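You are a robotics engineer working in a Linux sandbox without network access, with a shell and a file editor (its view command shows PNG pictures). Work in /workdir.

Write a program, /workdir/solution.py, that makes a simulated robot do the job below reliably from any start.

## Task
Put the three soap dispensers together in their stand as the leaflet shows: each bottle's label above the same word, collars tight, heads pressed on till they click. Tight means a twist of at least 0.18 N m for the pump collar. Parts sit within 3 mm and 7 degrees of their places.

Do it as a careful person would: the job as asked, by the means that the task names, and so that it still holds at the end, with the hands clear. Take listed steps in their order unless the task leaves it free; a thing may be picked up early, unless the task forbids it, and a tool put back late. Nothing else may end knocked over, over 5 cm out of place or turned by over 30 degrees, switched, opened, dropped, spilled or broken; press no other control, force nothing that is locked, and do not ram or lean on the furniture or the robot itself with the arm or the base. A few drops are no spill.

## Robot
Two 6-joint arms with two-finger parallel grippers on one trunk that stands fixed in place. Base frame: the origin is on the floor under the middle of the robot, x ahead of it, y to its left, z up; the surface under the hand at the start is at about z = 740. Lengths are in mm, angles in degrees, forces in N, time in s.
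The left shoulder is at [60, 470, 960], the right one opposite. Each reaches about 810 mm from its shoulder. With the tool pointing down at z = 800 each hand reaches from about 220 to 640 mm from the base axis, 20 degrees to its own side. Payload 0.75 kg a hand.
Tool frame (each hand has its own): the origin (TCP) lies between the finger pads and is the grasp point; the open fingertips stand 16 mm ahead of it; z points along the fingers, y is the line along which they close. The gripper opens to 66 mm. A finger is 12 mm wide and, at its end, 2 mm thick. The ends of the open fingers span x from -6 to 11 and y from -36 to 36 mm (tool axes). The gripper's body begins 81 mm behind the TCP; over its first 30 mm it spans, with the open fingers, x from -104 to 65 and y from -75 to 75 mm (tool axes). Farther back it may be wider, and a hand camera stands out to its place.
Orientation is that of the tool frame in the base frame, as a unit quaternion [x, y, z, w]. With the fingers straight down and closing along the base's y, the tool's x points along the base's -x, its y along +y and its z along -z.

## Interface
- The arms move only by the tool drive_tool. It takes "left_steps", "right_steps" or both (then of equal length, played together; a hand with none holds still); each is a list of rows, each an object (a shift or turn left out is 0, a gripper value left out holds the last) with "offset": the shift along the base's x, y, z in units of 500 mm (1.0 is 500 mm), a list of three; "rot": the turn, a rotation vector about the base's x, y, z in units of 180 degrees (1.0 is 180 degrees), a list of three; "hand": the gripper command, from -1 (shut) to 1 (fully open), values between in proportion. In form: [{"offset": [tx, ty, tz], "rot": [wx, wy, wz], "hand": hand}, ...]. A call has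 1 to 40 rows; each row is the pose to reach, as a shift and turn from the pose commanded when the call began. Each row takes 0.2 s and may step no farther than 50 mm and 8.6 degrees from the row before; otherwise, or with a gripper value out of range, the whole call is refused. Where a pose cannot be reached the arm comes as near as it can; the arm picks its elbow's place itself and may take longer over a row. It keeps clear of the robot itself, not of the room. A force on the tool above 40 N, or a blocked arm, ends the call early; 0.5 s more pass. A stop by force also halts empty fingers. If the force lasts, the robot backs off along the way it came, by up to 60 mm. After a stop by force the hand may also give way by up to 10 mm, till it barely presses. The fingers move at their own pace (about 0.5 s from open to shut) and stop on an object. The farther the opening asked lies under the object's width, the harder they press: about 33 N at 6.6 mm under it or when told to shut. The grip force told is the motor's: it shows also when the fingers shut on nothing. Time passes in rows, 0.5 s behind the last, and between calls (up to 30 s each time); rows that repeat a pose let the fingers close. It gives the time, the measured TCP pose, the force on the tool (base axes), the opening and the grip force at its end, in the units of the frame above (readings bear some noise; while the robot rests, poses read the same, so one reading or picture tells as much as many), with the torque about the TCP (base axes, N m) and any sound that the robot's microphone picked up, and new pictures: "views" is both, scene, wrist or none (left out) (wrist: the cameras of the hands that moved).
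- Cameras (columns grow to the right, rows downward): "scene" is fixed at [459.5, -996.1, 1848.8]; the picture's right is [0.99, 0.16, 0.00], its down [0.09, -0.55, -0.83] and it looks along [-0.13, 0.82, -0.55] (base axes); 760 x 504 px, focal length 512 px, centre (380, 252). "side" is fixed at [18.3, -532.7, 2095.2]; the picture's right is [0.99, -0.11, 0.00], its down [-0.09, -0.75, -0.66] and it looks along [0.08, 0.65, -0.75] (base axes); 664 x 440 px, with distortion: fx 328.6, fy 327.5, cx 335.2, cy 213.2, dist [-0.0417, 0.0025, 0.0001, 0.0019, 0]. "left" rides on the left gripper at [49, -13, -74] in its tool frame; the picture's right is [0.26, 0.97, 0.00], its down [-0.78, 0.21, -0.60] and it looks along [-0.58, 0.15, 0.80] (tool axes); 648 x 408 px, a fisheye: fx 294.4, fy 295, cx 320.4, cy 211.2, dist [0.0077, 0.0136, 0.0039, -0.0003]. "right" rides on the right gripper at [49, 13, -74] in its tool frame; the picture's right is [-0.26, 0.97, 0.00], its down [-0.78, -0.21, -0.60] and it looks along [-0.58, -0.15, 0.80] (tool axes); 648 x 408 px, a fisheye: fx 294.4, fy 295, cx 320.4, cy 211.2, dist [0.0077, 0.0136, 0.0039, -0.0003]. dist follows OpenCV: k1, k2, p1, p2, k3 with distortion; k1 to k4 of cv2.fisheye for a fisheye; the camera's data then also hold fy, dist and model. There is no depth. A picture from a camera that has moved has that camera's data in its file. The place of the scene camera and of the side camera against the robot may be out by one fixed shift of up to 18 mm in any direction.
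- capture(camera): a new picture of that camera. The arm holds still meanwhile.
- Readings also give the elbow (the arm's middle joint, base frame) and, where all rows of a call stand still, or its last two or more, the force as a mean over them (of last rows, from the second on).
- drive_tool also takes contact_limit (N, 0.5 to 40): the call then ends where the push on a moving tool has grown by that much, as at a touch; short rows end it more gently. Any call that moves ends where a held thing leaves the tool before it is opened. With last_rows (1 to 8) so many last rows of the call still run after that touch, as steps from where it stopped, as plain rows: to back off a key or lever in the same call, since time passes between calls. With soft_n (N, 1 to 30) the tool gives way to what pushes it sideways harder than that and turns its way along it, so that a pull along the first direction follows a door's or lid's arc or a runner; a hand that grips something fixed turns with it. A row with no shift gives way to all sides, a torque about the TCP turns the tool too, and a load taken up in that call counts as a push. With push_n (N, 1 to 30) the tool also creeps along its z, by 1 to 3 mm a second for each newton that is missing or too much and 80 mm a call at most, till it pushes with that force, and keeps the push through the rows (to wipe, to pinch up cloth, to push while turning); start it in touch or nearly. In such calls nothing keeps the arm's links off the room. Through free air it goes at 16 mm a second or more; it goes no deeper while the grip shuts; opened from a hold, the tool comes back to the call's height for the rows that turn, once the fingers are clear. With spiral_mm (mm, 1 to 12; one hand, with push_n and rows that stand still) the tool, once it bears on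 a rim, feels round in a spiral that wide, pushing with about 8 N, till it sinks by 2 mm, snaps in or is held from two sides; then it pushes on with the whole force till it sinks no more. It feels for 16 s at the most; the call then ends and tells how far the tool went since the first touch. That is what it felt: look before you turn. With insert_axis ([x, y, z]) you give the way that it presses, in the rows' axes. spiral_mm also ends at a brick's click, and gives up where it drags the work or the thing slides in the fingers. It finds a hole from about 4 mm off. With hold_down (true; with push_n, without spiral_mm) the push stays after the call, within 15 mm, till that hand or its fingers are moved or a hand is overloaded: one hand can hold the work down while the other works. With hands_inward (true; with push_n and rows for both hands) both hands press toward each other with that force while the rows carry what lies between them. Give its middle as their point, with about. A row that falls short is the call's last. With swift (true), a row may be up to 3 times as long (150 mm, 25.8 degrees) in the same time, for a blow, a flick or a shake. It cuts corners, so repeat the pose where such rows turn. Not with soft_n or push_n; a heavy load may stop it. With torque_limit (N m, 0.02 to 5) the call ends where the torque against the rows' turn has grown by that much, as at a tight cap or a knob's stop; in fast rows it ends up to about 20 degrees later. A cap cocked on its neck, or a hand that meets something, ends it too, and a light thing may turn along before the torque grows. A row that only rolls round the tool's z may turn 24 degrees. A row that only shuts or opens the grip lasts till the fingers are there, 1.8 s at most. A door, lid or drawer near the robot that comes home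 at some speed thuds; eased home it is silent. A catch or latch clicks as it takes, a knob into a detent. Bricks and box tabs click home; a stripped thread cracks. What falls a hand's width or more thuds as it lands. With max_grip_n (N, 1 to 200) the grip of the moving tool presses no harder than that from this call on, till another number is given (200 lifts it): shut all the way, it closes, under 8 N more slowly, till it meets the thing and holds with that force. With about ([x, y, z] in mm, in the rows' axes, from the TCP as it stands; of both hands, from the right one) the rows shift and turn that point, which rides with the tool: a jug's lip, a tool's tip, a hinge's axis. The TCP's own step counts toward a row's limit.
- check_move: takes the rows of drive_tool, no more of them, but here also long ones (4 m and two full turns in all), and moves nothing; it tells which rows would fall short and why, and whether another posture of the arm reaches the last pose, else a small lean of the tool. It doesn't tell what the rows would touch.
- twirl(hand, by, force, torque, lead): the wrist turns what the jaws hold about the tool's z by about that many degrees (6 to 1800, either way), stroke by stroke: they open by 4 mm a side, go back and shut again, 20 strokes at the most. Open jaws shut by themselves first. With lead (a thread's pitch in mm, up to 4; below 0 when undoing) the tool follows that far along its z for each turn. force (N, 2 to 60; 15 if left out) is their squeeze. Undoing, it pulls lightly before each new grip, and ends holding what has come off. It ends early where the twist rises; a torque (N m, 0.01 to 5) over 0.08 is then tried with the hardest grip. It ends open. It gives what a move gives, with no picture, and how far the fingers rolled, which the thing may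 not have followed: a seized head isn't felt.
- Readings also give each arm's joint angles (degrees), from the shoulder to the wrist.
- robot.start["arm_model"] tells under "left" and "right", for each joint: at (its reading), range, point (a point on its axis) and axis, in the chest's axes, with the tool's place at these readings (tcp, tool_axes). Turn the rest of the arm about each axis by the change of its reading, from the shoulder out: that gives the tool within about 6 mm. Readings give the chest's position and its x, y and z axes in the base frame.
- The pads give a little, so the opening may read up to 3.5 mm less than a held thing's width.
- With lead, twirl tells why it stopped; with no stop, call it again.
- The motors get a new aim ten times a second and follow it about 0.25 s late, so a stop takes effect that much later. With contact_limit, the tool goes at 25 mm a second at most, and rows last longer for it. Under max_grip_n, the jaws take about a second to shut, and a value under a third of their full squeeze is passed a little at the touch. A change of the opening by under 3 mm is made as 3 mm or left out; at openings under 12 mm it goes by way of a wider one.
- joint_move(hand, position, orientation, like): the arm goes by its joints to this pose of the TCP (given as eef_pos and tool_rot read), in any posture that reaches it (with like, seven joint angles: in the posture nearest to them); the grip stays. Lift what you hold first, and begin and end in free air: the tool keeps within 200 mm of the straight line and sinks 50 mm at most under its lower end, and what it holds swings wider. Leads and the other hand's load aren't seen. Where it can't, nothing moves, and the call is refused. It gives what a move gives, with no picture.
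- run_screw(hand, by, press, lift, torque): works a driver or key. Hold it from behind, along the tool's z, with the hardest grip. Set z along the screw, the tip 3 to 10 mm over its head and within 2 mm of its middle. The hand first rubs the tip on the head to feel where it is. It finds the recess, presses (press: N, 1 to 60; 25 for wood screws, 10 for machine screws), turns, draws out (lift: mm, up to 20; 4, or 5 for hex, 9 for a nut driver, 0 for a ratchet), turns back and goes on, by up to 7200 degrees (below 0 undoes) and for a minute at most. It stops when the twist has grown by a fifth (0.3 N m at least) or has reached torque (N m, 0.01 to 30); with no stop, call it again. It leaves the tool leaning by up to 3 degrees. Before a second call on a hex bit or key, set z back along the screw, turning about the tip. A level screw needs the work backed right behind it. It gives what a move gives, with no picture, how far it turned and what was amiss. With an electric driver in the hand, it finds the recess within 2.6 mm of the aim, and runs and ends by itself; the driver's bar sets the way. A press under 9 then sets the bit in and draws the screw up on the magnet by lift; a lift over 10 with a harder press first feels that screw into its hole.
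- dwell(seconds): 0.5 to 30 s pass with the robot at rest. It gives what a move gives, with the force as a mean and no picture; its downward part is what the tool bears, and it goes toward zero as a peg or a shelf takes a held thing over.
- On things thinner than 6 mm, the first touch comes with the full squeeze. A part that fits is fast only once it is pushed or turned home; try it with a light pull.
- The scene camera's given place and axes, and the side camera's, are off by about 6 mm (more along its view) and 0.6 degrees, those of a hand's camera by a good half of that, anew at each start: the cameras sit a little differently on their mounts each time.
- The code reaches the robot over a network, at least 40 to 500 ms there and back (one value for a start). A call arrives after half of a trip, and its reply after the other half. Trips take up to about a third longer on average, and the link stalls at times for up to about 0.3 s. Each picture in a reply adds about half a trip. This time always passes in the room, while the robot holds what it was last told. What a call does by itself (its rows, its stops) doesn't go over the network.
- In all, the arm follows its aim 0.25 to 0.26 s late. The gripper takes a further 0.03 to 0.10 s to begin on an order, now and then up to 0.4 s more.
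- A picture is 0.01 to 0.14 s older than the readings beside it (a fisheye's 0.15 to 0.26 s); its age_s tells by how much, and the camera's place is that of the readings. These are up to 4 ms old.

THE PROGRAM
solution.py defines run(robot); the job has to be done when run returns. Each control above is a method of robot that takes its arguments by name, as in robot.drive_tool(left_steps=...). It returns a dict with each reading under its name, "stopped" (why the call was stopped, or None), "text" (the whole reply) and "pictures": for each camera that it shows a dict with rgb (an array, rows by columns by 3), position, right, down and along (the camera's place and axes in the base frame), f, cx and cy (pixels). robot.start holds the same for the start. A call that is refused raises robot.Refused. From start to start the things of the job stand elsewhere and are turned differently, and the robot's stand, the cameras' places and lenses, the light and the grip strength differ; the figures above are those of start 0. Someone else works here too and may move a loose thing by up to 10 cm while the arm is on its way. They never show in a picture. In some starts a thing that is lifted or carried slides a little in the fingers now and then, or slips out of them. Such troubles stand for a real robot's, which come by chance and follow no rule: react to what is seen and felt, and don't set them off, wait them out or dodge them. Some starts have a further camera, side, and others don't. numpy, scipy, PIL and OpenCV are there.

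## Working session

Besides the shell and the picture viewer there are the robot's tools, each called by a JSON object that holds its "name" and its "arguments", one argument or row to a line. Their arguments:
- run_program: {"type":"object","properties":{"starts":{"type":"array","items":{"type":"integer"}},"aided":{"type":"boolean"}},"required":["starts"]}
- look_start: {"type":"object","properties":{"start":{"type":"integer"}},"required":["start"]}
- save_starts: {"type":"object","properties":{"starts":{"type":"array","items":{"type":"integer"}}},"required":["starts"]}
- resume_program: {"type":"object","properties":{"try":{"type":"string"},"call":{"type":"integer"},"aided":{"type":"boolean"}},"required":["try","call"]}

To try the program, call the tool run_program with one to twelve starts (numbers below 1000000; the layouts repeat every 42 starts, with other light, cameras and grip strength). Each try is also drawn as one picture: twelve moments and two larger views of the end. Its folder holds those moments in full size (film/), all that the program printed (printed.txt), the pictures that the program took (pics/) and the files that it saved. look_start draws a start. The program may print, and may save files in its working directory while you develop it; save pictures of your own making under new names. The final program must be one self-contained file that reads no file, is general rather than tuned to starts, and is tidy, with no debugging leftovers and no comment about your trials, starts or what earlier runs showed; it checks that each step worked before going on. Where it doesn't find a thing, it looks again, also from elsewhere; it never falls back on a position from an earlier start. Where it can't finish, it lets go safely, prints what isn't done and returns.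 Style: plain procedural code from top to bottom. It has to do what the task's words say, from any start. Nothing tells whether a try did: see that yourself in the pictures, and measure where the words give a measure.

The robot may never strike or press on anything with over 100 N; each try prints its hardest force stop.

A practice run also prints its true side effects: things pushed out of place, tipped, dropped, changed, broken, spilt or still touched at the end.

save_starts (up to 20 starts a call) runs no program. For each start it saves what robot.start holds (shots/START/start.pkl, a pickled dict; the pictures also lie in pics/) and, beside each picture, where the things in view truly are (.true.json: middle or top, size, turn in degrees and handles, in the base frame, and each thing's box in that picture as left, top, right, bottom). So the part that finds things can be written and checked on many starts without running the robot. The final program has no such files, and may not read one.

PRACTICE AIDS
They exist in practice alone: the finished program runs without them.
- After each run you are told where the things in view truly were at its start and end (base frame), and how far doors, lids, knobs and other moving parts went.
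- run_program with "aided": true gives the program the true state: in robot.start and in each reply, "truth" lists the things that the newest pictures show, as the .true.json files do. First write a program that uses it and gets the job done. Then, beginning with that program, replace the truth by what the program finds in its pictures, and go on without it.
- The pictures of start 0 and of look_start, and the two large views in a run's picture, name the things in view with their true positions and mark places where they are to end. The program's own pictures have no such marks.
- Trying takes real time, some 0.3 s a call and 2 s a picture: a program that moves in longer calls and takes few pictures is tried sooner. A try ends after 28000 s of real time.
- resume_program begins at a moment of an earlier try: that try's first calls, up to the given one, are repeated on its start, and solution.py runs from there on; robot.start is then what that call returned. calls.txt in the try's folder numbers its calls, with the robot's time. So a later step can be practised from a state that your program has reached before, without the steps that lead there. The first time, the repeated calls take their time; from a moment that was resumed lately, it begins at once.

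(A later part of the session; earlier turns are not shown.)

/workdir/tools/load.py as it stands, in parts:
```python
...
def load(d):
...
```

View /workdir/view/a.png

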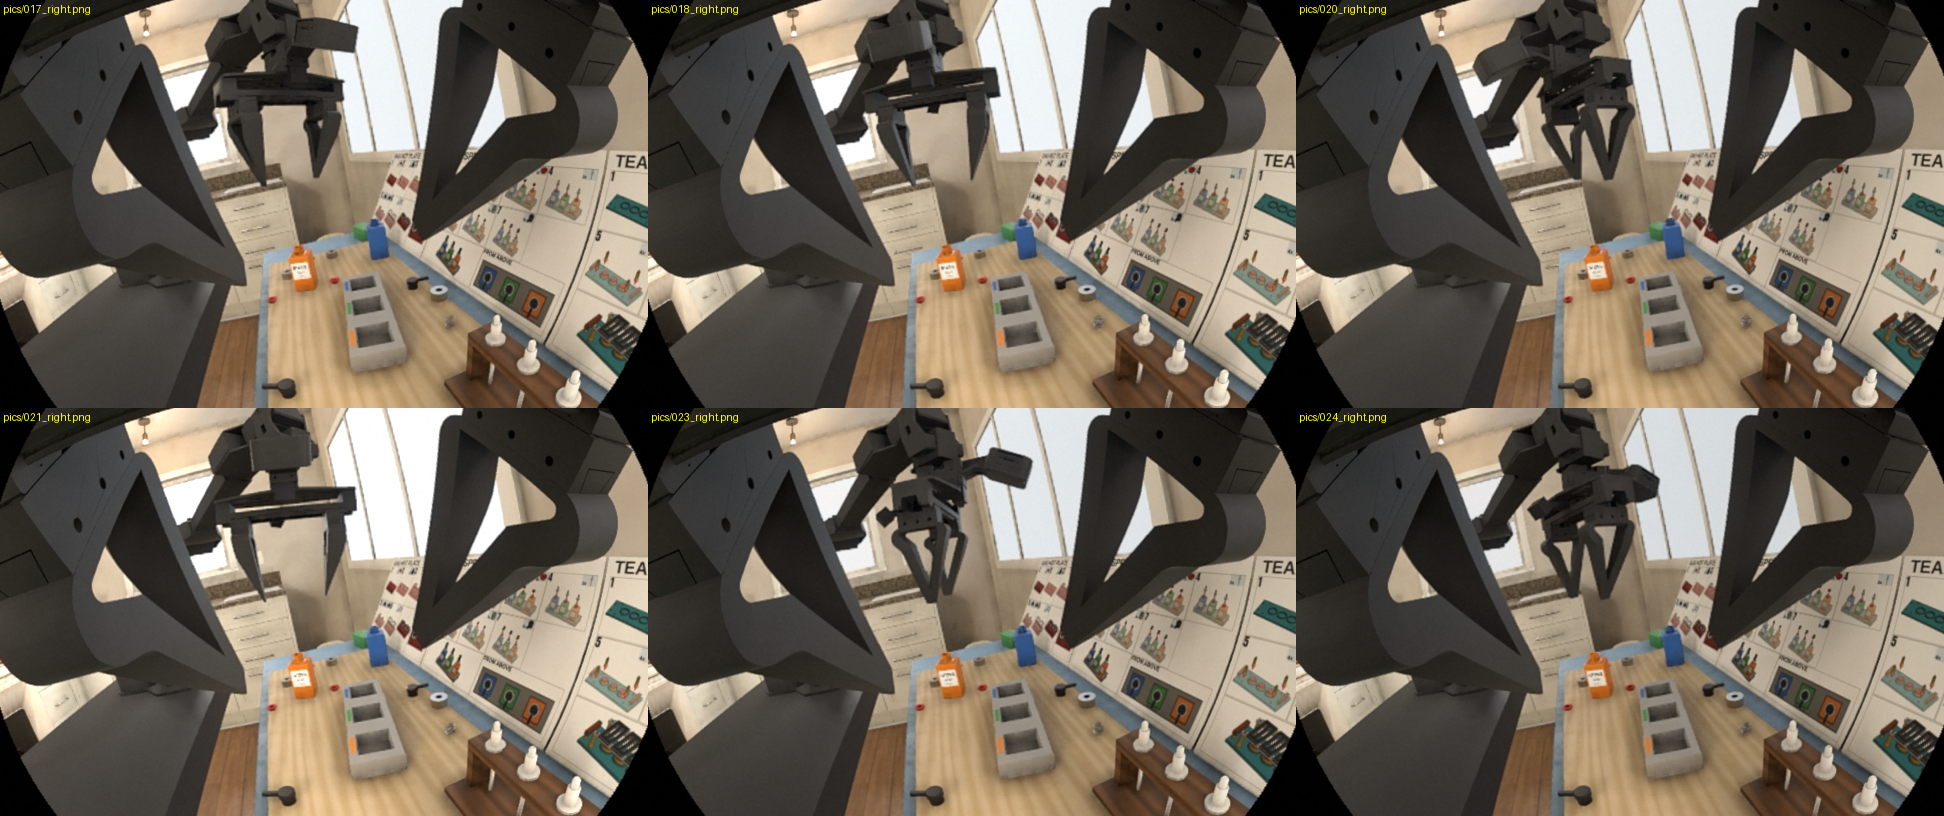

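```bash
cd /workdir; ls; ls src tools runs; cat src/a_kin.py; cat /tmp/exp.py
```

```text
pics
runs
shots
solution.py
src
start0
tools
view
runs:
002_start1
005_start0
006_start0
007_start0
007_start2
007_start3
008_start0
008_start1
008_start17
008_start18
008_start21
008_start28
008_start3
008_start32
008_start36
008_start37
008_start4
008_start5

src:
a_kin.py

tools:
an1.py
an2.py
base0.py
cal1.py
cal2.py
cal3.py
cam0.py
devlog.py
fitk.py
kin.py
kin0.py
load.py
mont.py
sfm.py
tab.py
tips.py
import numpy as np
import cv2
from scipy import ndimage
from scipy.spatial.transform import Rotation

cv2.setNumThreads(1)

# ---------------------------------------------------------------- arm geometry

HANDS = ('left', 'right')
SIDE = {'left': -1, 'right': 1}
OTHER = {'left': 'right', 'right': 'left'}
UP = np.array([0., 0., 1.])
DOWN = np.diag([-1., 1., -1.])
JOINT_LOW = np.array([-120, -95, 24, -165, 14, -168.])
JOINT_HIGH = np.array([120, 67, 165, 165, 121, 168.])
WRIST_TO_TCP = 199.75
S = {}


def unit(v):
    v = np.asarray(v, float)
    return v / (np.linalg.norm(v, axis=-1, keepdims=True) + 1e-12)


def norm(v):
    return np.linalg.norm(v, axis=-1)


def wrap(angle):
    return (angle + 180) % 360 - 180


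def rot_z(angle):
    c, s = np.cos(np.radians(angle)), np.sin(np.radians(angle))
    return np.array([[c, -s, 0], [s, c, 0], [0, 0, 1]])


def rot_y(angle):
    c, s = np.cos(np.radians(angle)), np.sin(np.radians(angle))
    return np.array([[c, 0, s], [0, 1, 0], [-s, 0, c]])


def rot(vector):
    return cv2.Rodrigues(np.radians(np.asarray(vector, float)))[0]


def rotvec(R):
    return Rotation.from_matrix(R).as_rotvec(degrees=True)


def heading(v):
    return np.degrees(np.arctan2(v[1], v[0]))


def tool_frame(yaw, tilt=0.):
    """Fingers down; the camera looks toward yaw and the fingers lean that way by tilt."""
    return rot_z(yaw) @ rot_y(-tilt) @ DOWN


def shoulder(hand):
    return np.array([60., -470. * SIDE[hand], 960.])


def links(hand, q):
    """Elbow, wrist, TCP and the frames that carry the six joint axes."""
    s = SIDE[hand]
    R1 = rot_z(s * q[0])
    elbow = shoulder(hand) + R1 @ rot_y(q[1]) @ [60., 0., 300.]
    R3 = R1 @ rot_y(q[1] + q[2])
    wrist = elbow + 300 * R3[:, 2]
    R4 = R3 @ rot_z(s * q[3])
    R6 = R4 @ rot_y(q[4]) @ rot_z(s * q[5])
    axes = np.array([s * UP, R1[:, 1], R1[:, 1], s * R3[:, 2], R4[:, 1], s * R6[:, 2]])
    return elbow, wrist, wrist + WRIST_TO_TCP * R6[:, 2], R6, axes


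def forward(hand, q):
    return links(hand, q)[2:4]


def jacobian(hand, q, point):
    """Shift of a point on the tool (mm) and turn of the tool (degrees) per degree of each joint."""
    elbow, wrist, _, _, axes = links(hand, q)
    pivots = np.array([shoulder(hand), shoulder(hand), elbow, wrist, wrist, wrist])
    return np.vstack([np.cross(axes, point - pivots).T * np.pi / 180, axes.T])


def inverse(hand, p, R):
    s = SIDE[hand]
    w = p - WRIST_TO_TCP * R[:, 2] - shoulder(hand)
    upper, crank = np.hypot(60, 300), np.degrees(np.arctan2(60, 300))
    c = (w @ w - upper ** 2 - 300 ** 2) / (600 * upper)
    if abs(c) > 1:
        return None
    bend = np.arccos(c)
    lean = np.degrees(np.arctan2(np.hypot(w[0], w[1]), w[2]) - np.arctan2(300 * np.sin(bend), upper + 300 * c))
    M = (rot_z(heading(w)) @ rot_y(lean + np.degrees(bend))).T @ R
    return np.array([s * heading(w), lean - crank, np.degrees(bend) + crank, s * heading(M[:, 2]),
                     np.degrees(np.arccos(np.clip(M[2, 2], -1, 1))), s * heading([-M[2, 0], M[2, 1]])])

def qmeas(h):
    o=S['o']; return inverse(h,np.array(o[h+'_eef_pos']),Rotation.from_quat(o[h+'_tool_rot']).as_matrix())
def play(paths,hand=None,**kw):
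    n=max(len(p) for p in paths.values()); a={}
    for h,P in paths.items():
        p0,R0=forward(h,S['c'][h]); rows=[]
        for i in range(n):
            p,R=forward(h,P[min(i,len(P)-1)]); rows.append(dict(offset=((p-p0)/500).tolist(),rot=(rotvec(R@R0.T)/180).tolist()))
            if hand is not None: rows[-1]['hand']=hand
        a[h+'_steps']=rows; S['c'][h]=P[-1]
    S['o']=S['r'].drive_tool(**a,**kw)
    if S['o']['stopped']: print('STOP',S['o']['stopped'])
def jpath(h,q):
    c=S['c'][h]
    for n in range(1,39):
        s=np.arange(n+1)/n; s=0.5*s+0.5*(1-np.cos(np.pi*s))/2; P=c+np.outer(s,q-c); F=[forward(h,x) for x in P]
        if all(norm(a[0]-b[0])<45 and norm(rotvec(a[1]@b[1].T))<8.3 for a,b in zip(F,F[1:])): return list(P[1:])+[q]
    raise Exception('long')
def goto(t,**kw):
    Q={h:inverse(h,np.array(v[:3],float),v[3] if len(v)==4 else tool_frame(*v[3:])) for h,v in t.items()}
    play({h:jpath(h,q) for h,q in Q.items()},**kw)
SURVEY=[((330,230,1000,-10,0),(330,-160,1000,10,0)),
((330,420,1000,0,5),(330,-20,1000,15,5)),
((330,620,1000,10,0),(470,-120,980,70,10)),
((500,640,980,-60,0),(520,-300,980,75,0)),
((520,480,980,-10,10),(520,-400,980,10,10)),
((520,330,980,65,0),(340,-430,1000,-10,0)),
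((520,200,980,-20,15),(400,-280,960,-60,15)),
((440,90,980,-80,10),(500,-220,970,5,25)),
((400,300,960,30,25),(330,-300,960,40,30))]
def run(robot):
    robot=Logged(robot); S['r']=robot; S['o']=robot.start; S['c']={h:qmeas(h) for h in HANDS}
    for a,b in SURVEY:
        goto(dict(left=a,right=b),views='wrist')
    k=int(abs(robot.start['left_eef_pos'][0])*10+abs(robot.start['right_eef_pos'][2])*10)%3
    print('kind',k)
    if k==0:
        goto(dict(left=(420,300,1000,-40,0)))
        for h,o in (('left','right'),('right','left')):
            s=SIDE[h]
            goto({o:(350,s*300,1050,0,0)})
            goto({h:(380,-s*60,1050,s*60,0),o:(380,s*170,1040,-s*90,45)},views='wrist')
            for yaw in (s*105,s*150,s*90,s*15,-s*30,-s*90): goto({h:(380,-s*60,1050,yaw,0),o:(380,s*170,1040,-s*90,45)},views='wrist')
            goto({h:(380,-s*200,1050,0,0),o:(380,s*300,1040,0,0)})
    if k==1:
        goto(dict(left=(560,400,1100,0,55),right=(560,-300,1100,0,55)),views='wrist')
        for g in (0.6,0.2,-0.2,-0.6,-0.8,-1,0,1): play({h:[S['c'][h]]*3 for h in HANDS},hand=g,views='wrist')
    if k==2:
        goto(dict(left=(420,200,930,-30,0),right=(420,-200,930,30,0)))
        for j in (1,2):
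            for d in [.15]*12+[-.15]*20:
                play({h:[S['c'][h]+np.eye(6)[j]*d] for h in HANDS})
```

```bash
cd /workdir; for f in tools/devlog.py tools/load.py tools/cam0.py tools/mont.py tools/cal1.py tools/cal2.py; do echo "#### $f"; cat $f; done
```

```text
#### tools/devlog.py
import pickle as _pk, time as _tm
np.set_printoptions(precision=2,suppress=True,linewidth=200)
class Logged:
    def __init__(s,robot):
        s.r=robot; s.Refused=robot.Refused; s.start=robot.start; s.f=open('log.pkl','wb'); s.n=0; s.truth=robot.start.get('truth'); s.put('start',{},robot.start); s.last=robot.start
    def put(s,name,kw,o):
        d={k:v for k,v in o.items() if k not in('pictures',)}
        d['pictures']={c:{k:v for k,v in p.items() if k!='rgb'} for c,p in o.get('pictures',{}).items()}
        _pk.dump((s.n,name,kw,d,_tm.time(),_tm.process_time()),s.f); s.f.flush()
    def note(s,tag,data):
        _pk.dump((s.n,'note',tag,data,_tm.time(),_tm.process_time()),s.f); s.f.flush()
    def __getattr__(s,name):
        def f(**kw):
            o=getattr(s.r,name)(**kw); s.n+=1; s.put(name,kw,o)
            if 'truth' in o: s.truth=o['truth']
            s.last=o
            return o
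        return f
#### tools/load.py
import pickle,glob,json,numpy as np
from PIL import Image
def load(d):
    L=[];f=open(d+'/log.pkl','rb')
    while True:
        try: L.append(pickle.load(f))
        except (EOFError,pickle.UnpicklingError): break
    files={c:sorted(glob.glob(f'{d}/pics/*_{c}.png'),key=lambda s:int(s.split('/')[-1].split('_')[0])) for c in ('left','right','scene','side')}
    for l in L:
        if l[1]!='note':
            for c,p in l[3]['pictures'].items():
                if files[c]: p['file']=files[c].pop(0)
    return L
def rgb(p): return np.array(Image.open(p['file']).convert('RGB'))
#### tools/cam0.py
import cv2
def project(im,Pc):
    x,y,z=Pc[...,0],Pc[...,1],Pc[...,2]; r=np.hypot(x,y)+1e-9; t=np.arctan2(r,z); k=im['dist']; t2=t*t
    s=t*(1+t2*(k[0]+t2*(k[1]+t2*(k[2]+t2*k[3]))))/r
    return np.stack([im['f']*x*s+im['cx'],im['fy']*y*s+im['cy']],-1)
def unproject(im,uv):
    x=(uv[...,0]-im['cx'])/im['f']; y=(uv[...,1]-im['cy'])/im['fy']; d=np.hypot(x,y)+1e-9; t=d.copy(); k=im['dist']
    for _ in range(6):
        t2=t*t; t=d/(1+t2*(k[0]+t2*(k[1]+t2*(k[2]+t2*k[3]))))
    return np.stack([np.sin(t)*x/d,np.sin(t)*y/d,np.cos(t)],-1)
def camR(im):
    M=np.array([im['right'],im['down'],im['along']]).T
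    return Rot.from_matrix(M).as_matrix()
#### tools/mont.py
import sys,glob,os
from PIL import Image,ImageDraw
# usage: mont.py out cols scale rot files...
out,cols,sc,rot=sys.argv[1],int(sys.argv[2]),float(sys.argv[3]),int(sys.argv[4])
fs=sys.argv[5:]
crop=os.environ.get('CROP')
ims=[]
for f in fs:
    im=Image.open(f).convert('RGB')
    if crop: im=im.crop(tuple(map(int,crop.split(','))))
    if rot: im=im.rotate(rot)
    im=im.resize((int(im.width*sc),int(im.height*sc)),Image.BICUBIC)
    ImageDraw.Draw(im).text((3,3),'/'.join(f.split('/')[-3:]).replace('/pics',''),fill=(255,255,0))
    ims.append(im)
w=max(i.width for i in ims);h=max(i.height for i in ims)
M=Image.new('RGB',(w*cols,h*((len(ims)+cols-1)//cols)))
for i,im in enumerate(ims): M.paste(im,((i%cols)*w,(i//cols)*h))
M.save('/workdir/view/'+out+'.png')
#### tools/cal1.py
import sys,pickle,json,time
exec(open('/workdir/src/a_kin.py').read()); exec(open('/workdir/tools/cam0.py').read().replace('Rot.','Rotation.'))
np.set_printoptions(precision=2,suppress=True,linewidth=200)
log=pickle.load(open(sys.argv[1]+'/log.pkl','rb'))
V=[(h,C,o,im) for h,C,o,im in log if im is not None]
mount={}
for h in HANDS:
    L=[];Rs=[]
    for hh,C,o,im in V:
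        if hh==h:
            Rt=Rotation.from_quat(o[h+'_tool_rot']).as_matrix(); L.append(Rt.T@(im['position']-o[h+'_eef_pos'])); Rs.append(Rt.T@camR(im))
    mount[h]=(np.median(L,0),Rotation.from_matrix(Rs).mean().as_matrix()); print(h,mount[h][0],mount[h][1].T.round(4).tolist())
mask={}
for h in HANDS:
    g=np.array([im['rgb'].max(2) for hh,C,o,im in V if hh==h]); m=(np.percentile(g,70,axis=0)<105).astype(np.uint8)
    mask[h]=255*(1-cv2.dilate(m,np.ones((13,13),np.uint8)))
sift=cv2.SIFT_create(contrastThreshold=0.015,enable_precise_upscale=True)
W=[]
for h,C,o,im in V:
    k,d=sift.detectAndCompute(cv2.cvtColor(im['rgb'],cv2.COLOR_RGB2GRAY),mask[h])
    R=camR(im)@mount[h][1].T; p=im['position']-R@mount[h][0]
    W.append(dict(h=h,q=inverse(h,p,R),ray=unproject(im,np.array([a.pt for a in k])),d=np.sqrt(d/d.sum(1,keepdims=True)),im=im))
M={}
for i in range(len(W)):
  for j in range(i):
    s=W[i]['d']@W[j]['d'].T; b=s.argmax(1); a=np.arange(len(b)); s1=s[a,b]; back=s.argmax(0)[b]==a; s[a,b]=0
    ok=back&(1-s1<0.55*(1-s.max(1)))
    if ok.sum()>=10: M[i,j]=(W[i]['ray'][ok],W[j]['ray'][b[ok]])
for w in W: del w['d']
pickle.dump((W,M,mount,[v[2].get('truth') for v in V]),open(sys.argv[1]+'/match.pkl','wb'))
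#### tools/cal2.py
import sys,pickle,json,time
exec(open('/workdir/src/a_kin.py').read()); exec(open('/workdir/tools/cam0.py').read().replace('Rot.','Rotation.'))
np.set_printoptions(precision=2,suppress=True,linewidth=200)
W,M,mount,T=pickle.load(open(sys.argv[1]+'/match.pkl','rb'))
def cam(w,x):
    h=w['h']; y=x[12*HANDS.index(h):][:12]; p,R=forward(h,w['q']+y[:6]); c=p+R@(mount[h][0]+y[6:9])
    J=np.zeros((6,24)); k=12*HANDS.index(h); J[:,k:k+6]=jacobian(h,w['q']+y[:6],c); J[:3,k+6:k+9]=R; J[3:,k+9:k+12]=R
    return c,R@rot(y[9:])@mount[h][1],J
def calib(idx):
    pr=[(i,j) for i,j in M if i in idx and j in idx]
    I=np.concatenate([[idx.index(i)]*len(M[i,j][0]) for i,j in pr]); K=np.concatenate([[idx.index(j)]*len(M[i,j][0]) for i,j in pr])
    A=np.vstack([M[k][0] for k in pr]);B=np.vstack([M[k][1] for k in pr])
    x=np.zeros(24); prior=1/np.tile([.6,.6,.6,2.5,2.5,2.5,2.5,2.5,2.5,.4,.4,.4],2)**2
    for c in [20,15,10,6,4,3,2,1.5,1,1,.7,.7,.7]:
        P,R,J=map(np.array,zip(*[cam(W[i],x) for i in idx]))
        a=np.einsum('nij,nj->ni',R[I],A);b=np.einsum('nij,nj->ni',R[K],B);t=P[K]-P[I]
        n=np.cross(a,b); sc=294/np.sqrt((np.cross(t,a)**2).sum(1)+(np.cross(t,b)**2).sum(1)+400)
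        r=(n*t).sum(1)*sc
        ga=np.cross(a,np.cross(b,t))*np.pi/180; gb=np.cross(b,np.cross(t,a))*np.pi/180
        G=(np.einsum('nk,nkm->nm',np.hstack([-n,ga]),J[I])+np.einsum('nk,nkm->nm',np.hstack([n,gb]),J[K]))*sc[:,None]
        w=1/(1+(r/c)**2)**2/4
        H=G.T@(G*w[:,None])+np.diag(prior); x=x-np.linalg.solve(H,G.T@(w*r)+prior*x)
    return x,np.median(abs(r)),len(r),np.sqrt(np.diag(np.linalg.inv(H)))
x0,m,n,sd=calib(list(range(len(W)))); print(x0,m,n,'\n',sd)
L=[i for i,w in enumerate(W) if w['h']=='left'];Rr=[i for i,w in enumerate(W) if w['h']=='right']
for k in range(3):
    x,m,n,sd=calib(L[k::3]+Rr[k::3]); print(x-x0,m,n)
# triangulate seals
tr={tuple(t['centre']) for tt in T if tt for t in tt if t['name']=='neck seal'}
for c in tr:
  for h in HANDS:
    c=np.array(c);X=c+[0,0,4.5]; H=np.zeros((3,3));g=np.zeros(3);n=0
    for w in W:
        if w['h']!=h: continue
        P,R,_=cam(w,x0); pc=R.T@(X-P); uv=project(w['im'],pc)
        if not(30<uv[0]<618 and 20<uv[1]<388) or (P[2]-X[2])/norm(P-X)<0.8: continue
        rad=int(294*20/norm(pc)); u,v=uv.round().astype(int); im=w['im']['rgb'][max(v-rad,0):v+rad,max(u-rad,0):u+rad].astype(float)
        m=ndimage.binary_fill_holes((im[...,0]>2.2*im[...,1])&(im[...,0]>60)&(im[...,1]<1.5*im[...,2]))
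        if m.sum()<0.7*np.pi*(294*12/norm(pc))**2*0.8: continue
        cy,cx=ndimage.center_of_mass(m); d=R@unproject(w['im'],np.array([cx+max(u-rad,0),cy+max(v-rad,0)])); A=np.eye(3)-np.outer(d,d);H+=A;g+=A@P;n+=1
    if n>2: print(h,c,n,np.linalg.solve(H,g)-c)
pickle.dump(x0,open(sys.argv[1]+'/x.pkl','wb'))
```

```bash
cd /workdir; ls runs/008_start0 runs/008_start0/pics runs/006_start0/pics; python tools/mont.py a 3 0.8 180 $(ls runs/008_start0/pics/*_left.png | sed -n 2,10p);  python tools/mont.py b 3 0.8 180 $(ls runs/008_start0/pics/*_right.png | sed -n 2,10p)
```

```text
runs/006_start0/pics:
000_left.json
000_left.png
000_right.json
000_right.png
000_scene.json
000_scene.png
000_side.json
000_side.png
003_left.json
003_left.png
005_left.json
005_left.png
006_left.json
006_left.png
007_left.json
007_left.png
008_left.json
008_left.png
010_left.json
010_left.png
011_left.json
011_left.png
012_left.json
012_left.png
015_left.json
015_left.png
016_left.json
016_left.png
017_left.json
017_left.png
018_left.json
018_left.png
021_left.json
021_left.png
022_left.json
022_left.png
023_left.json
023_left.png
025_left.json
025_left.png
026_left.json
026_left.png
027_left.json
027_left.png
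031_right.json
031_right.png
032_right.json
032_right.png
034_right.json
034_right.png
035_right.json
035_right.png

runs/008_start0:
calls.txt
film
film.png
log.pkl
pics
printed.txt
solution.py

runs/008_start0/pics:
000_left.json
000_left.png
000_right.json
000_right.png
000_scene.json
000_scene.png
000_side.json
000_side.png
001_left.json
001_left.png
001_right.json
001_right.png
002_left.json
002_left.png
002_right.json
002_right.png
003_left.json
003_left.png
003_right.json
003_right.png
005_left.json
005_left.png
005_right.json
005_right.png
006_left.json
006_left.png
006_right.json
006_right.png
008_left.json
008_left.png
008_right.json
008_right.png
009_left.json
009_left.png
009_right.json
009_right.png
011_left.json
011_left.png
011_right.json
011_right.png
012_left.json
012_left.png
012_right.json
012_right.png
014_left.json
014_left.png
014_right.json
014_right.png
015_left.json
015_left.png
015_right.json
015_right.png
016_left.json
016_left.png
016_right.json
016_right.png
018_left.json
018_left.png
018_right.json
018_right.png
019_left.json
019_left.png
019_right.json
019_right.png
020_left.json
020_left.png
020_right.json
020_right.png
022_left.json
022_left.png
022_right.json
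022_right.png
023_left.json
023_left.png
023_right.json
023_right.png
024_left.json
024_left.png
024_right.json
024_right.png
```

View /workdir/view/a.png

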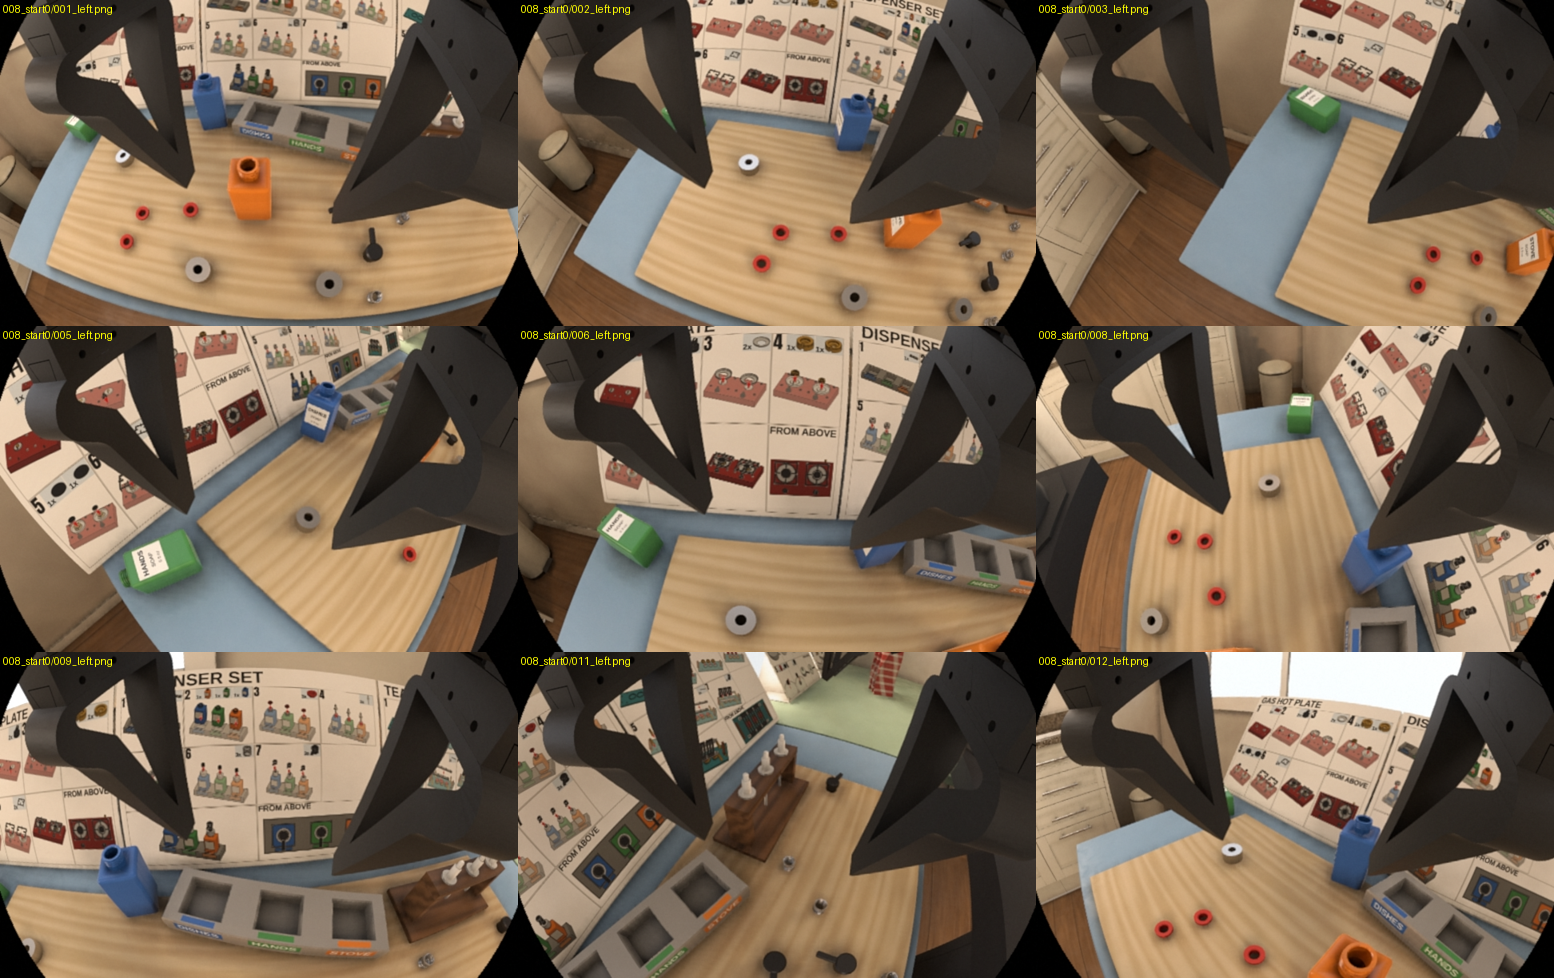

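View /workdir/view/b.png

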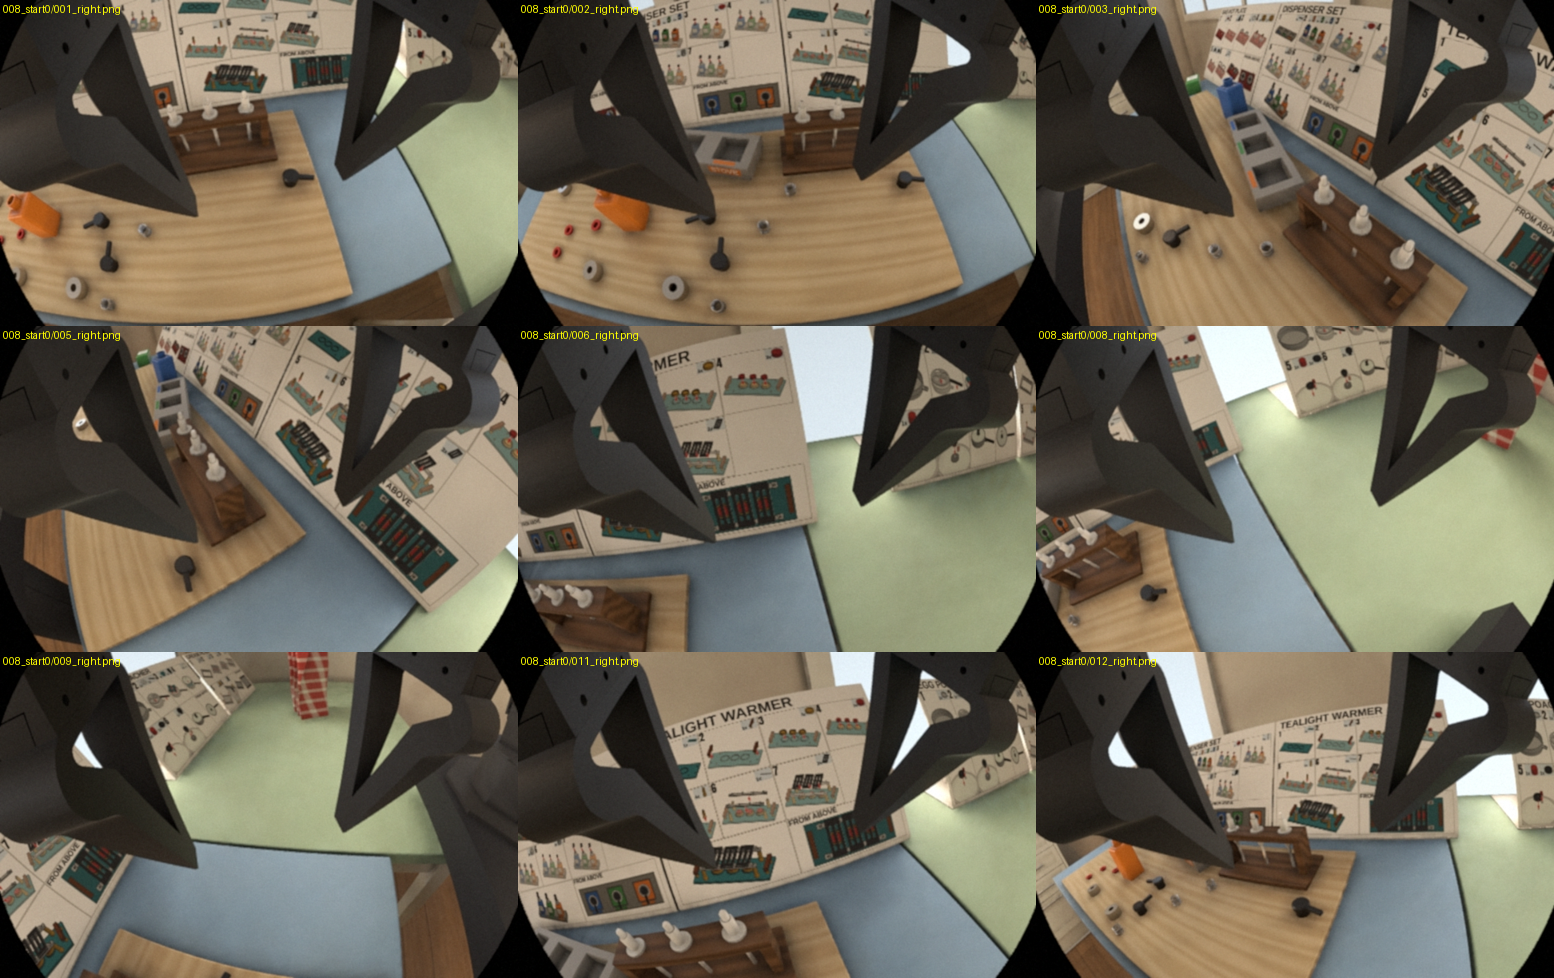

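```bash
cd /workdir; cat > tools/tab2.py <<'E'
import json,glob,numpy as np
for s in range(42):
    T={}
    for f in glob.glob(f'shots/{s}/pics/*.true.json'):
        d=json.load(open(f)); d=d if isinstance(d,list) else d.get('things',d)
        for t in d:
            T[(t['name'],tuple(t.get('centre',t.get('top',[0,0,0]))))]=t
    def g(n): return [t for k,t in T.items() if n in k[0]]
    st=g('stand'); 
    print(s,'ST',[(t['centre'][:2],t.get('yaw')) for t in st],'P',[t['centre'][:2] for t in g('pump') if t['size'][2]>80][:3],'B',[(t['centre'],t.get('tilt',0)) for t in g('bottle')])
print(sorted({k[0] for k in T}))
print(list(T.values())[0])
E
python tools/tab2.py | tr -d ' ' | cut -c1-220
```

```text
0ST[([570.0,168.0],-107.0)]P[[543.0,-43.0],[542.0,-98.0],[542.0,-153.0]]B[([611.0,353.0,805.0],0),([601.0,712.0,765.0],90),([432.0,260.0,805.0],0)]
1ST[([466.0,189.0],-101.0)]P[[549.0,-55.0],[549.0,-110.0],[549.0,-165.0]]B[([587.0,471.0,805.0],0),([608.0,681.0,765.0],90),([374.0,397.0,805.0],0)]
2ST[([520.0,138.0],-91.0)]P[[556.0,-97.0],[555.0,-152.0],[554.0,-207.0]]B[([566.0,468.0,805.0],0),([476.0,319.0,805.0],0),([365.0,310.0,805.0],0)]
3ST[([504.0,-15.0],-90.0)]P[[545.0,-250.0],[546.0,-305.0],[546.0,-360.0]]B[([545.0,306.0,805.0],0),([608.0,391.0,805.0],0),([448.0,291.0,805.0],0)]
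4ST[([506.0,247.0],86.0)]P[[552.0,-25.0],[551.0,-80.0],[550.0,-135.0]]B[([381.0,564.0,805.0],0),([508.0,526.0,805.0],0),([324.0,329.0,805.0],0)]
5ST[([463.0,-73.0],-91.0)]P[[499.0,-308.0],[499.0,-363.0],[498.0,-418.0]]B[([563.0,33.0,805.0],0),([464.0,458.0,765.0],90),([363.0,97.0,805.0],0)]
6ST[([477.0,-34.0],-92.0)]P[[509.0,-270.0],[507.0,-325.0],[505.0,-380.0]]B[([561.0,265.0,805.0],0),([380.0,384.0,805.0],0),([299.0,42.0,805.0],0)]
7ST[([512.0,159.0],-91.0)]P[[547.0,-77.0],[546.0,-132.0],[545.0,-187.0]]B[([333.0,337.0,805.0],0),([543.0,588.0,805.0],0),([375.0,505.0,805.0],0)]
8ST[([595.0,260.0],97.0)]P[[548.0,-58.0],[548.0,-113.0],[548.0,-168.0]]B[([352.0,490.0,805.0],0),([530.0,517.0,805.0],0),([428.0,495.0,805.0],0)]
9ST[([510.0,112.0],-90.0)]P[[548.0,-124.0],[547.0,-179.0],[547.0,-234.0]]B[([588.0,437.0,805.0],0),([571.0,544.0,805.0],0),([613.0,255.0,805.0],0)]
10ST[([511.0,99.0],0.0)]P[[568.0,-47.0],[569.0,-102.0],[569.0,-157.0]]B[([331.0,509.0,805.0],0),([573.0,495.0,805.0],0),([571.0,590.0,805.0],0)]
11ST[([445.0,70.0],73.0)]P[[505.0,-159.0],[504.0,-213.0],[502.0,-268.0]]B[([557.0,452.0,805.0],0),([466.0,513.0,805.0],0),([436.0,410.0,805.0],0)]
12ST[([519.0,221.0],-92.0)]P[[549.0,-15.0],[547.0,-70.0],[545.0,-125.0]]B[([361.0,483.0,805.0],0),([415.0,621.0,805.0],0),([522.0,466.0,805.0],0)]
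13ST[([529.0,39.0],94.0)]P[[547.0,-158.0],[548.0,-213.0],[548.0,-268.0]]B[([353.0,162.0,805.0],0),([472.0,602.0,765.0],90),([619.0,120.0,805.0],0)]
14ST[([516.0,4.0],-91.0)]P[[554.0,-231.0],[553.0,-286.0],[553.0,-341.0]]B[([494.0,191.0,805.0],0),([473.0,401.0,805.0],0),([322.0,128.0,805.0],0)]
15ST[([612.0,137.0],-89.0)]P[[566.0,-58.0],[566.0,-113.0],[566.0,-168.0]]B[([466.0,616.0,805.0],0),([490.0,318.0,805.0],0),([351.0,432.0,805.0],0)]
16ST[([523.0,95.0],-89.0)]P[[568.0,-139.0],[569.0,-194.0],[571.0,-249.0]]B[([442.0,358.0,805.0],0),([447.0,494.0,805.0],0),([332.0,358.0,805.0],0)]
17ST[([522.0,-23.0],95.0)]P[[507.0,-278.0],[508.0,-333.0],[509.0,-388.0]]B[([396.0,343.0,805.0],0),([612.0,186.0,794.0],45),([374.0,-134.0,805.0],0)]
18ST[([520.0,178.0],-91.0)]P[[557.0,-58.0],[556.0,-113.0],[555.0,-168.0]]B[([400.0,534.0,805.0],0),([356.0,441.0,805.0],0),([407.0,239.0,805.0],0)]
19ST[([515.0,-20.0],-90.0)]P[[555.0,-255.0],[555.0,-310.0],[555.0,-365.0]]B[([417.0,370.0,805.0],0),([558.0,286.0,805.0],0),([610.0,0.0,805.0],0)]
20ST[([521.0,22.0],-88.0)]P[[568.0,-212.0],[569.0,-267.0],[571.0,-322.0]]B[([620.0,410.0,805.0],0),([482.0,394.0,805.0],0),([318.0,258.0,805.0],0)]
21ST[([585.0,99.0],102.0)]P[[560.0,-197.0],[560.0,-252.0],[559.0,-307.0]]B[([579.0,330.0,805.0],0),([408.0,456.0,805.0],0),([559.0,557.0,765.0],90)]
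22ST[([565.0,214.0],-89.0)]P[[610.0,-20.0],[611.0,-75.0],[613.0,-130.0]]B[([672.0,395.0,805.0],0),([461.0,601.0,805.0],0),([446.0,272.0,805.0],0)]
23ST[([517.0,-17.0],-91.0)]P[[554.0,-253.0],[553.0,-308.0],[553.0,-363.0]]B[([387.0,299.0,805.0],0),([442.0,396.0,805.0],0),([619.0,340.0,805.0],0)]
24ST[([476.0,330.0],-84.0)]P[[543.0,27.0],[543.0,-28.0],[543.0,-83.0]]B[([612.0,441.0,805.0],0),([583.0,660.0,805.0],0),([318.0,533.0,805.0],0)]
25ST[([517.0,63.0],-92.0)]P[[550.0,-173.0],[548.0,-228.0],[547.0,-283.0]]B[([507.0,361.0,805.0],0),([391.0,303.0,805.0],0),([618.0,87.0,805.0],0)]
26ST[([518.0,-13.0],-89.0)]P[[561.0,-247.0],[562.0,-302.0],[563.0,-357.0]]B[([462.0,397.0,805.0],0),([619.0,268.0,805.0],0),([500.0,185.0,805.0],0)]
27ST[([510.0,157.0],-90.0)]P[[551.0,-78.0],[551.0,-133.0],[551.0,-188.0]]B[([539.0,452.0,805.0],0),([512.0,544.0,805.0],0),([604.0,325.0,805.0],0)]
28ST[([509.0,80.0],-89.0)]P[[552.0,-154.0],[553.0,-209.0],[554.0,-264.0]]B[([455.0,386.0,805.0],0),([479.0,548.0,800.0],15),([314.0,79.0,805.0],0)]
29ST[([556.0,207.0],115.0)]P[[556.0,-55.0],[556.0,-110.0],[557.0,-165.0]]B[([463.0,391.0,805.0],0),([522.0,696.0,765.0],90),([565.0,513.0,805.0],0)]
30ST[([564.0,120.0],-92.0)]P[[597.0,-117.0],[596.0,-171.0],[594.0,-226.0]]B[([616.0,522.0,805.0],0),([374.0,391.0,805.0],0),([655.0,196.0,805.0],0)]
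31ST[([512.0,-76.0],-179.0)]P[[546.0,-274.0],[545.0,-329.0],[545.0,-384.0]]B[([496.0,91.0,805.0],0),([618.0,120.0,805.0],0),([581.0,363.0,805.0],0)]
32ST[([417.0,202.0],5.0)]P[[561.0,-66.0],[562.0,-121.0],[562.0,-176.0]]B[([618.0,381.0,805.0],0),([347.0,436.0,805.0],0),([422.0,564.0,805.0],0)]
33ST[([558.0,135.0],-90.0)]P[[598.0,-100.0],[598.0,-155.0],[598.0,-210.0]]B[([419.0,444.0,805.0],0),([496.0,574.0,805.0],0),([654.0,87.0,805.0],0)]
34ST[([516.0,120.0],-92.0)]P[[548.0,-116.0],[546.0,-171.0],[544.0,-226.0]]B[([586.0,352.0,805.0],0),([612.0,242.0,805.0],0),([308.0,203.0,805.0],0)]
35ST[([521.0,149.0],-92.0)]P[[552.0,-87.0],[550.0,-142.0],[548.0,-197.0]]B[([616.0,268.0,805.0],0),([517.0,665.0,765.0],90),([470.0,579.0,805.0],0)]
36ST[([509.0,68.0],-89.0)]P[[554.0,-166.0],[555.0,-221.0],[556.0,-276.0]]B[([664.0,174.0,795.0],42),([512.0,354.0,805.0],0),([547.0,468.0,805.0],0)]
37ST[([514.0,-67.0],-89.0)]P[[557.0,-302.0],[558.0,-357.0],[558.0,-412.0]]B[([604.0,187.0,805.0],0),([584.0,351.0,805.0],0),([516.0,145.0,805.0],0)]
38ST[([515.0,-20.0],-90.0)]P[[555.0,-255.0],[555.0,-310.0],[555.0,-365.0]]B[([626.0,155.0,805.0],0),([508.0,416.0,805.0],0),([622.0,-45.0,805.0],0)]
39ST[([523.0,208.0],-89.0)]P[[566.0,-26.0],[567.0,-81.0],[568.0,-136.0]]B[([613.0,511.0,805.0],0),([595.0,599.0,805.0],0),([307.0,333.0,805.0],0)]
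40ST[([516.0,85.0],-89.0)]P[[559.0,-150.0],[559.0,-205.0],[560.0,-260.0]]B[([489.0,276.0,805.0],0),([311.0,371.0,805.0],0),([615.0,33.0,805.0],0)]
41ST[([474.0,91.0],-92.0)]P[[505.0,-145.0],[503.0,-200.0],[501.0,-255.0]]B[([498.0,601.0,765.0],90),([333.0,360.0,805.0],0),([293.0,106.0,805.0],0)]
['bluedispenserbottle','dispenserstand','greendispenserbottle','neckseal','orangedispenserbottle','pumpcollar','pumphead','pumpspring','soappump']
{'name':'dispenserstand','centre':[474.0,91.0,769.0],'size':[270.0,80.0,34.0],'yaw':-92.0,'tilt':0,'foot_top_z':[752.0,786.0],'box':[119,86,308,196]}
```

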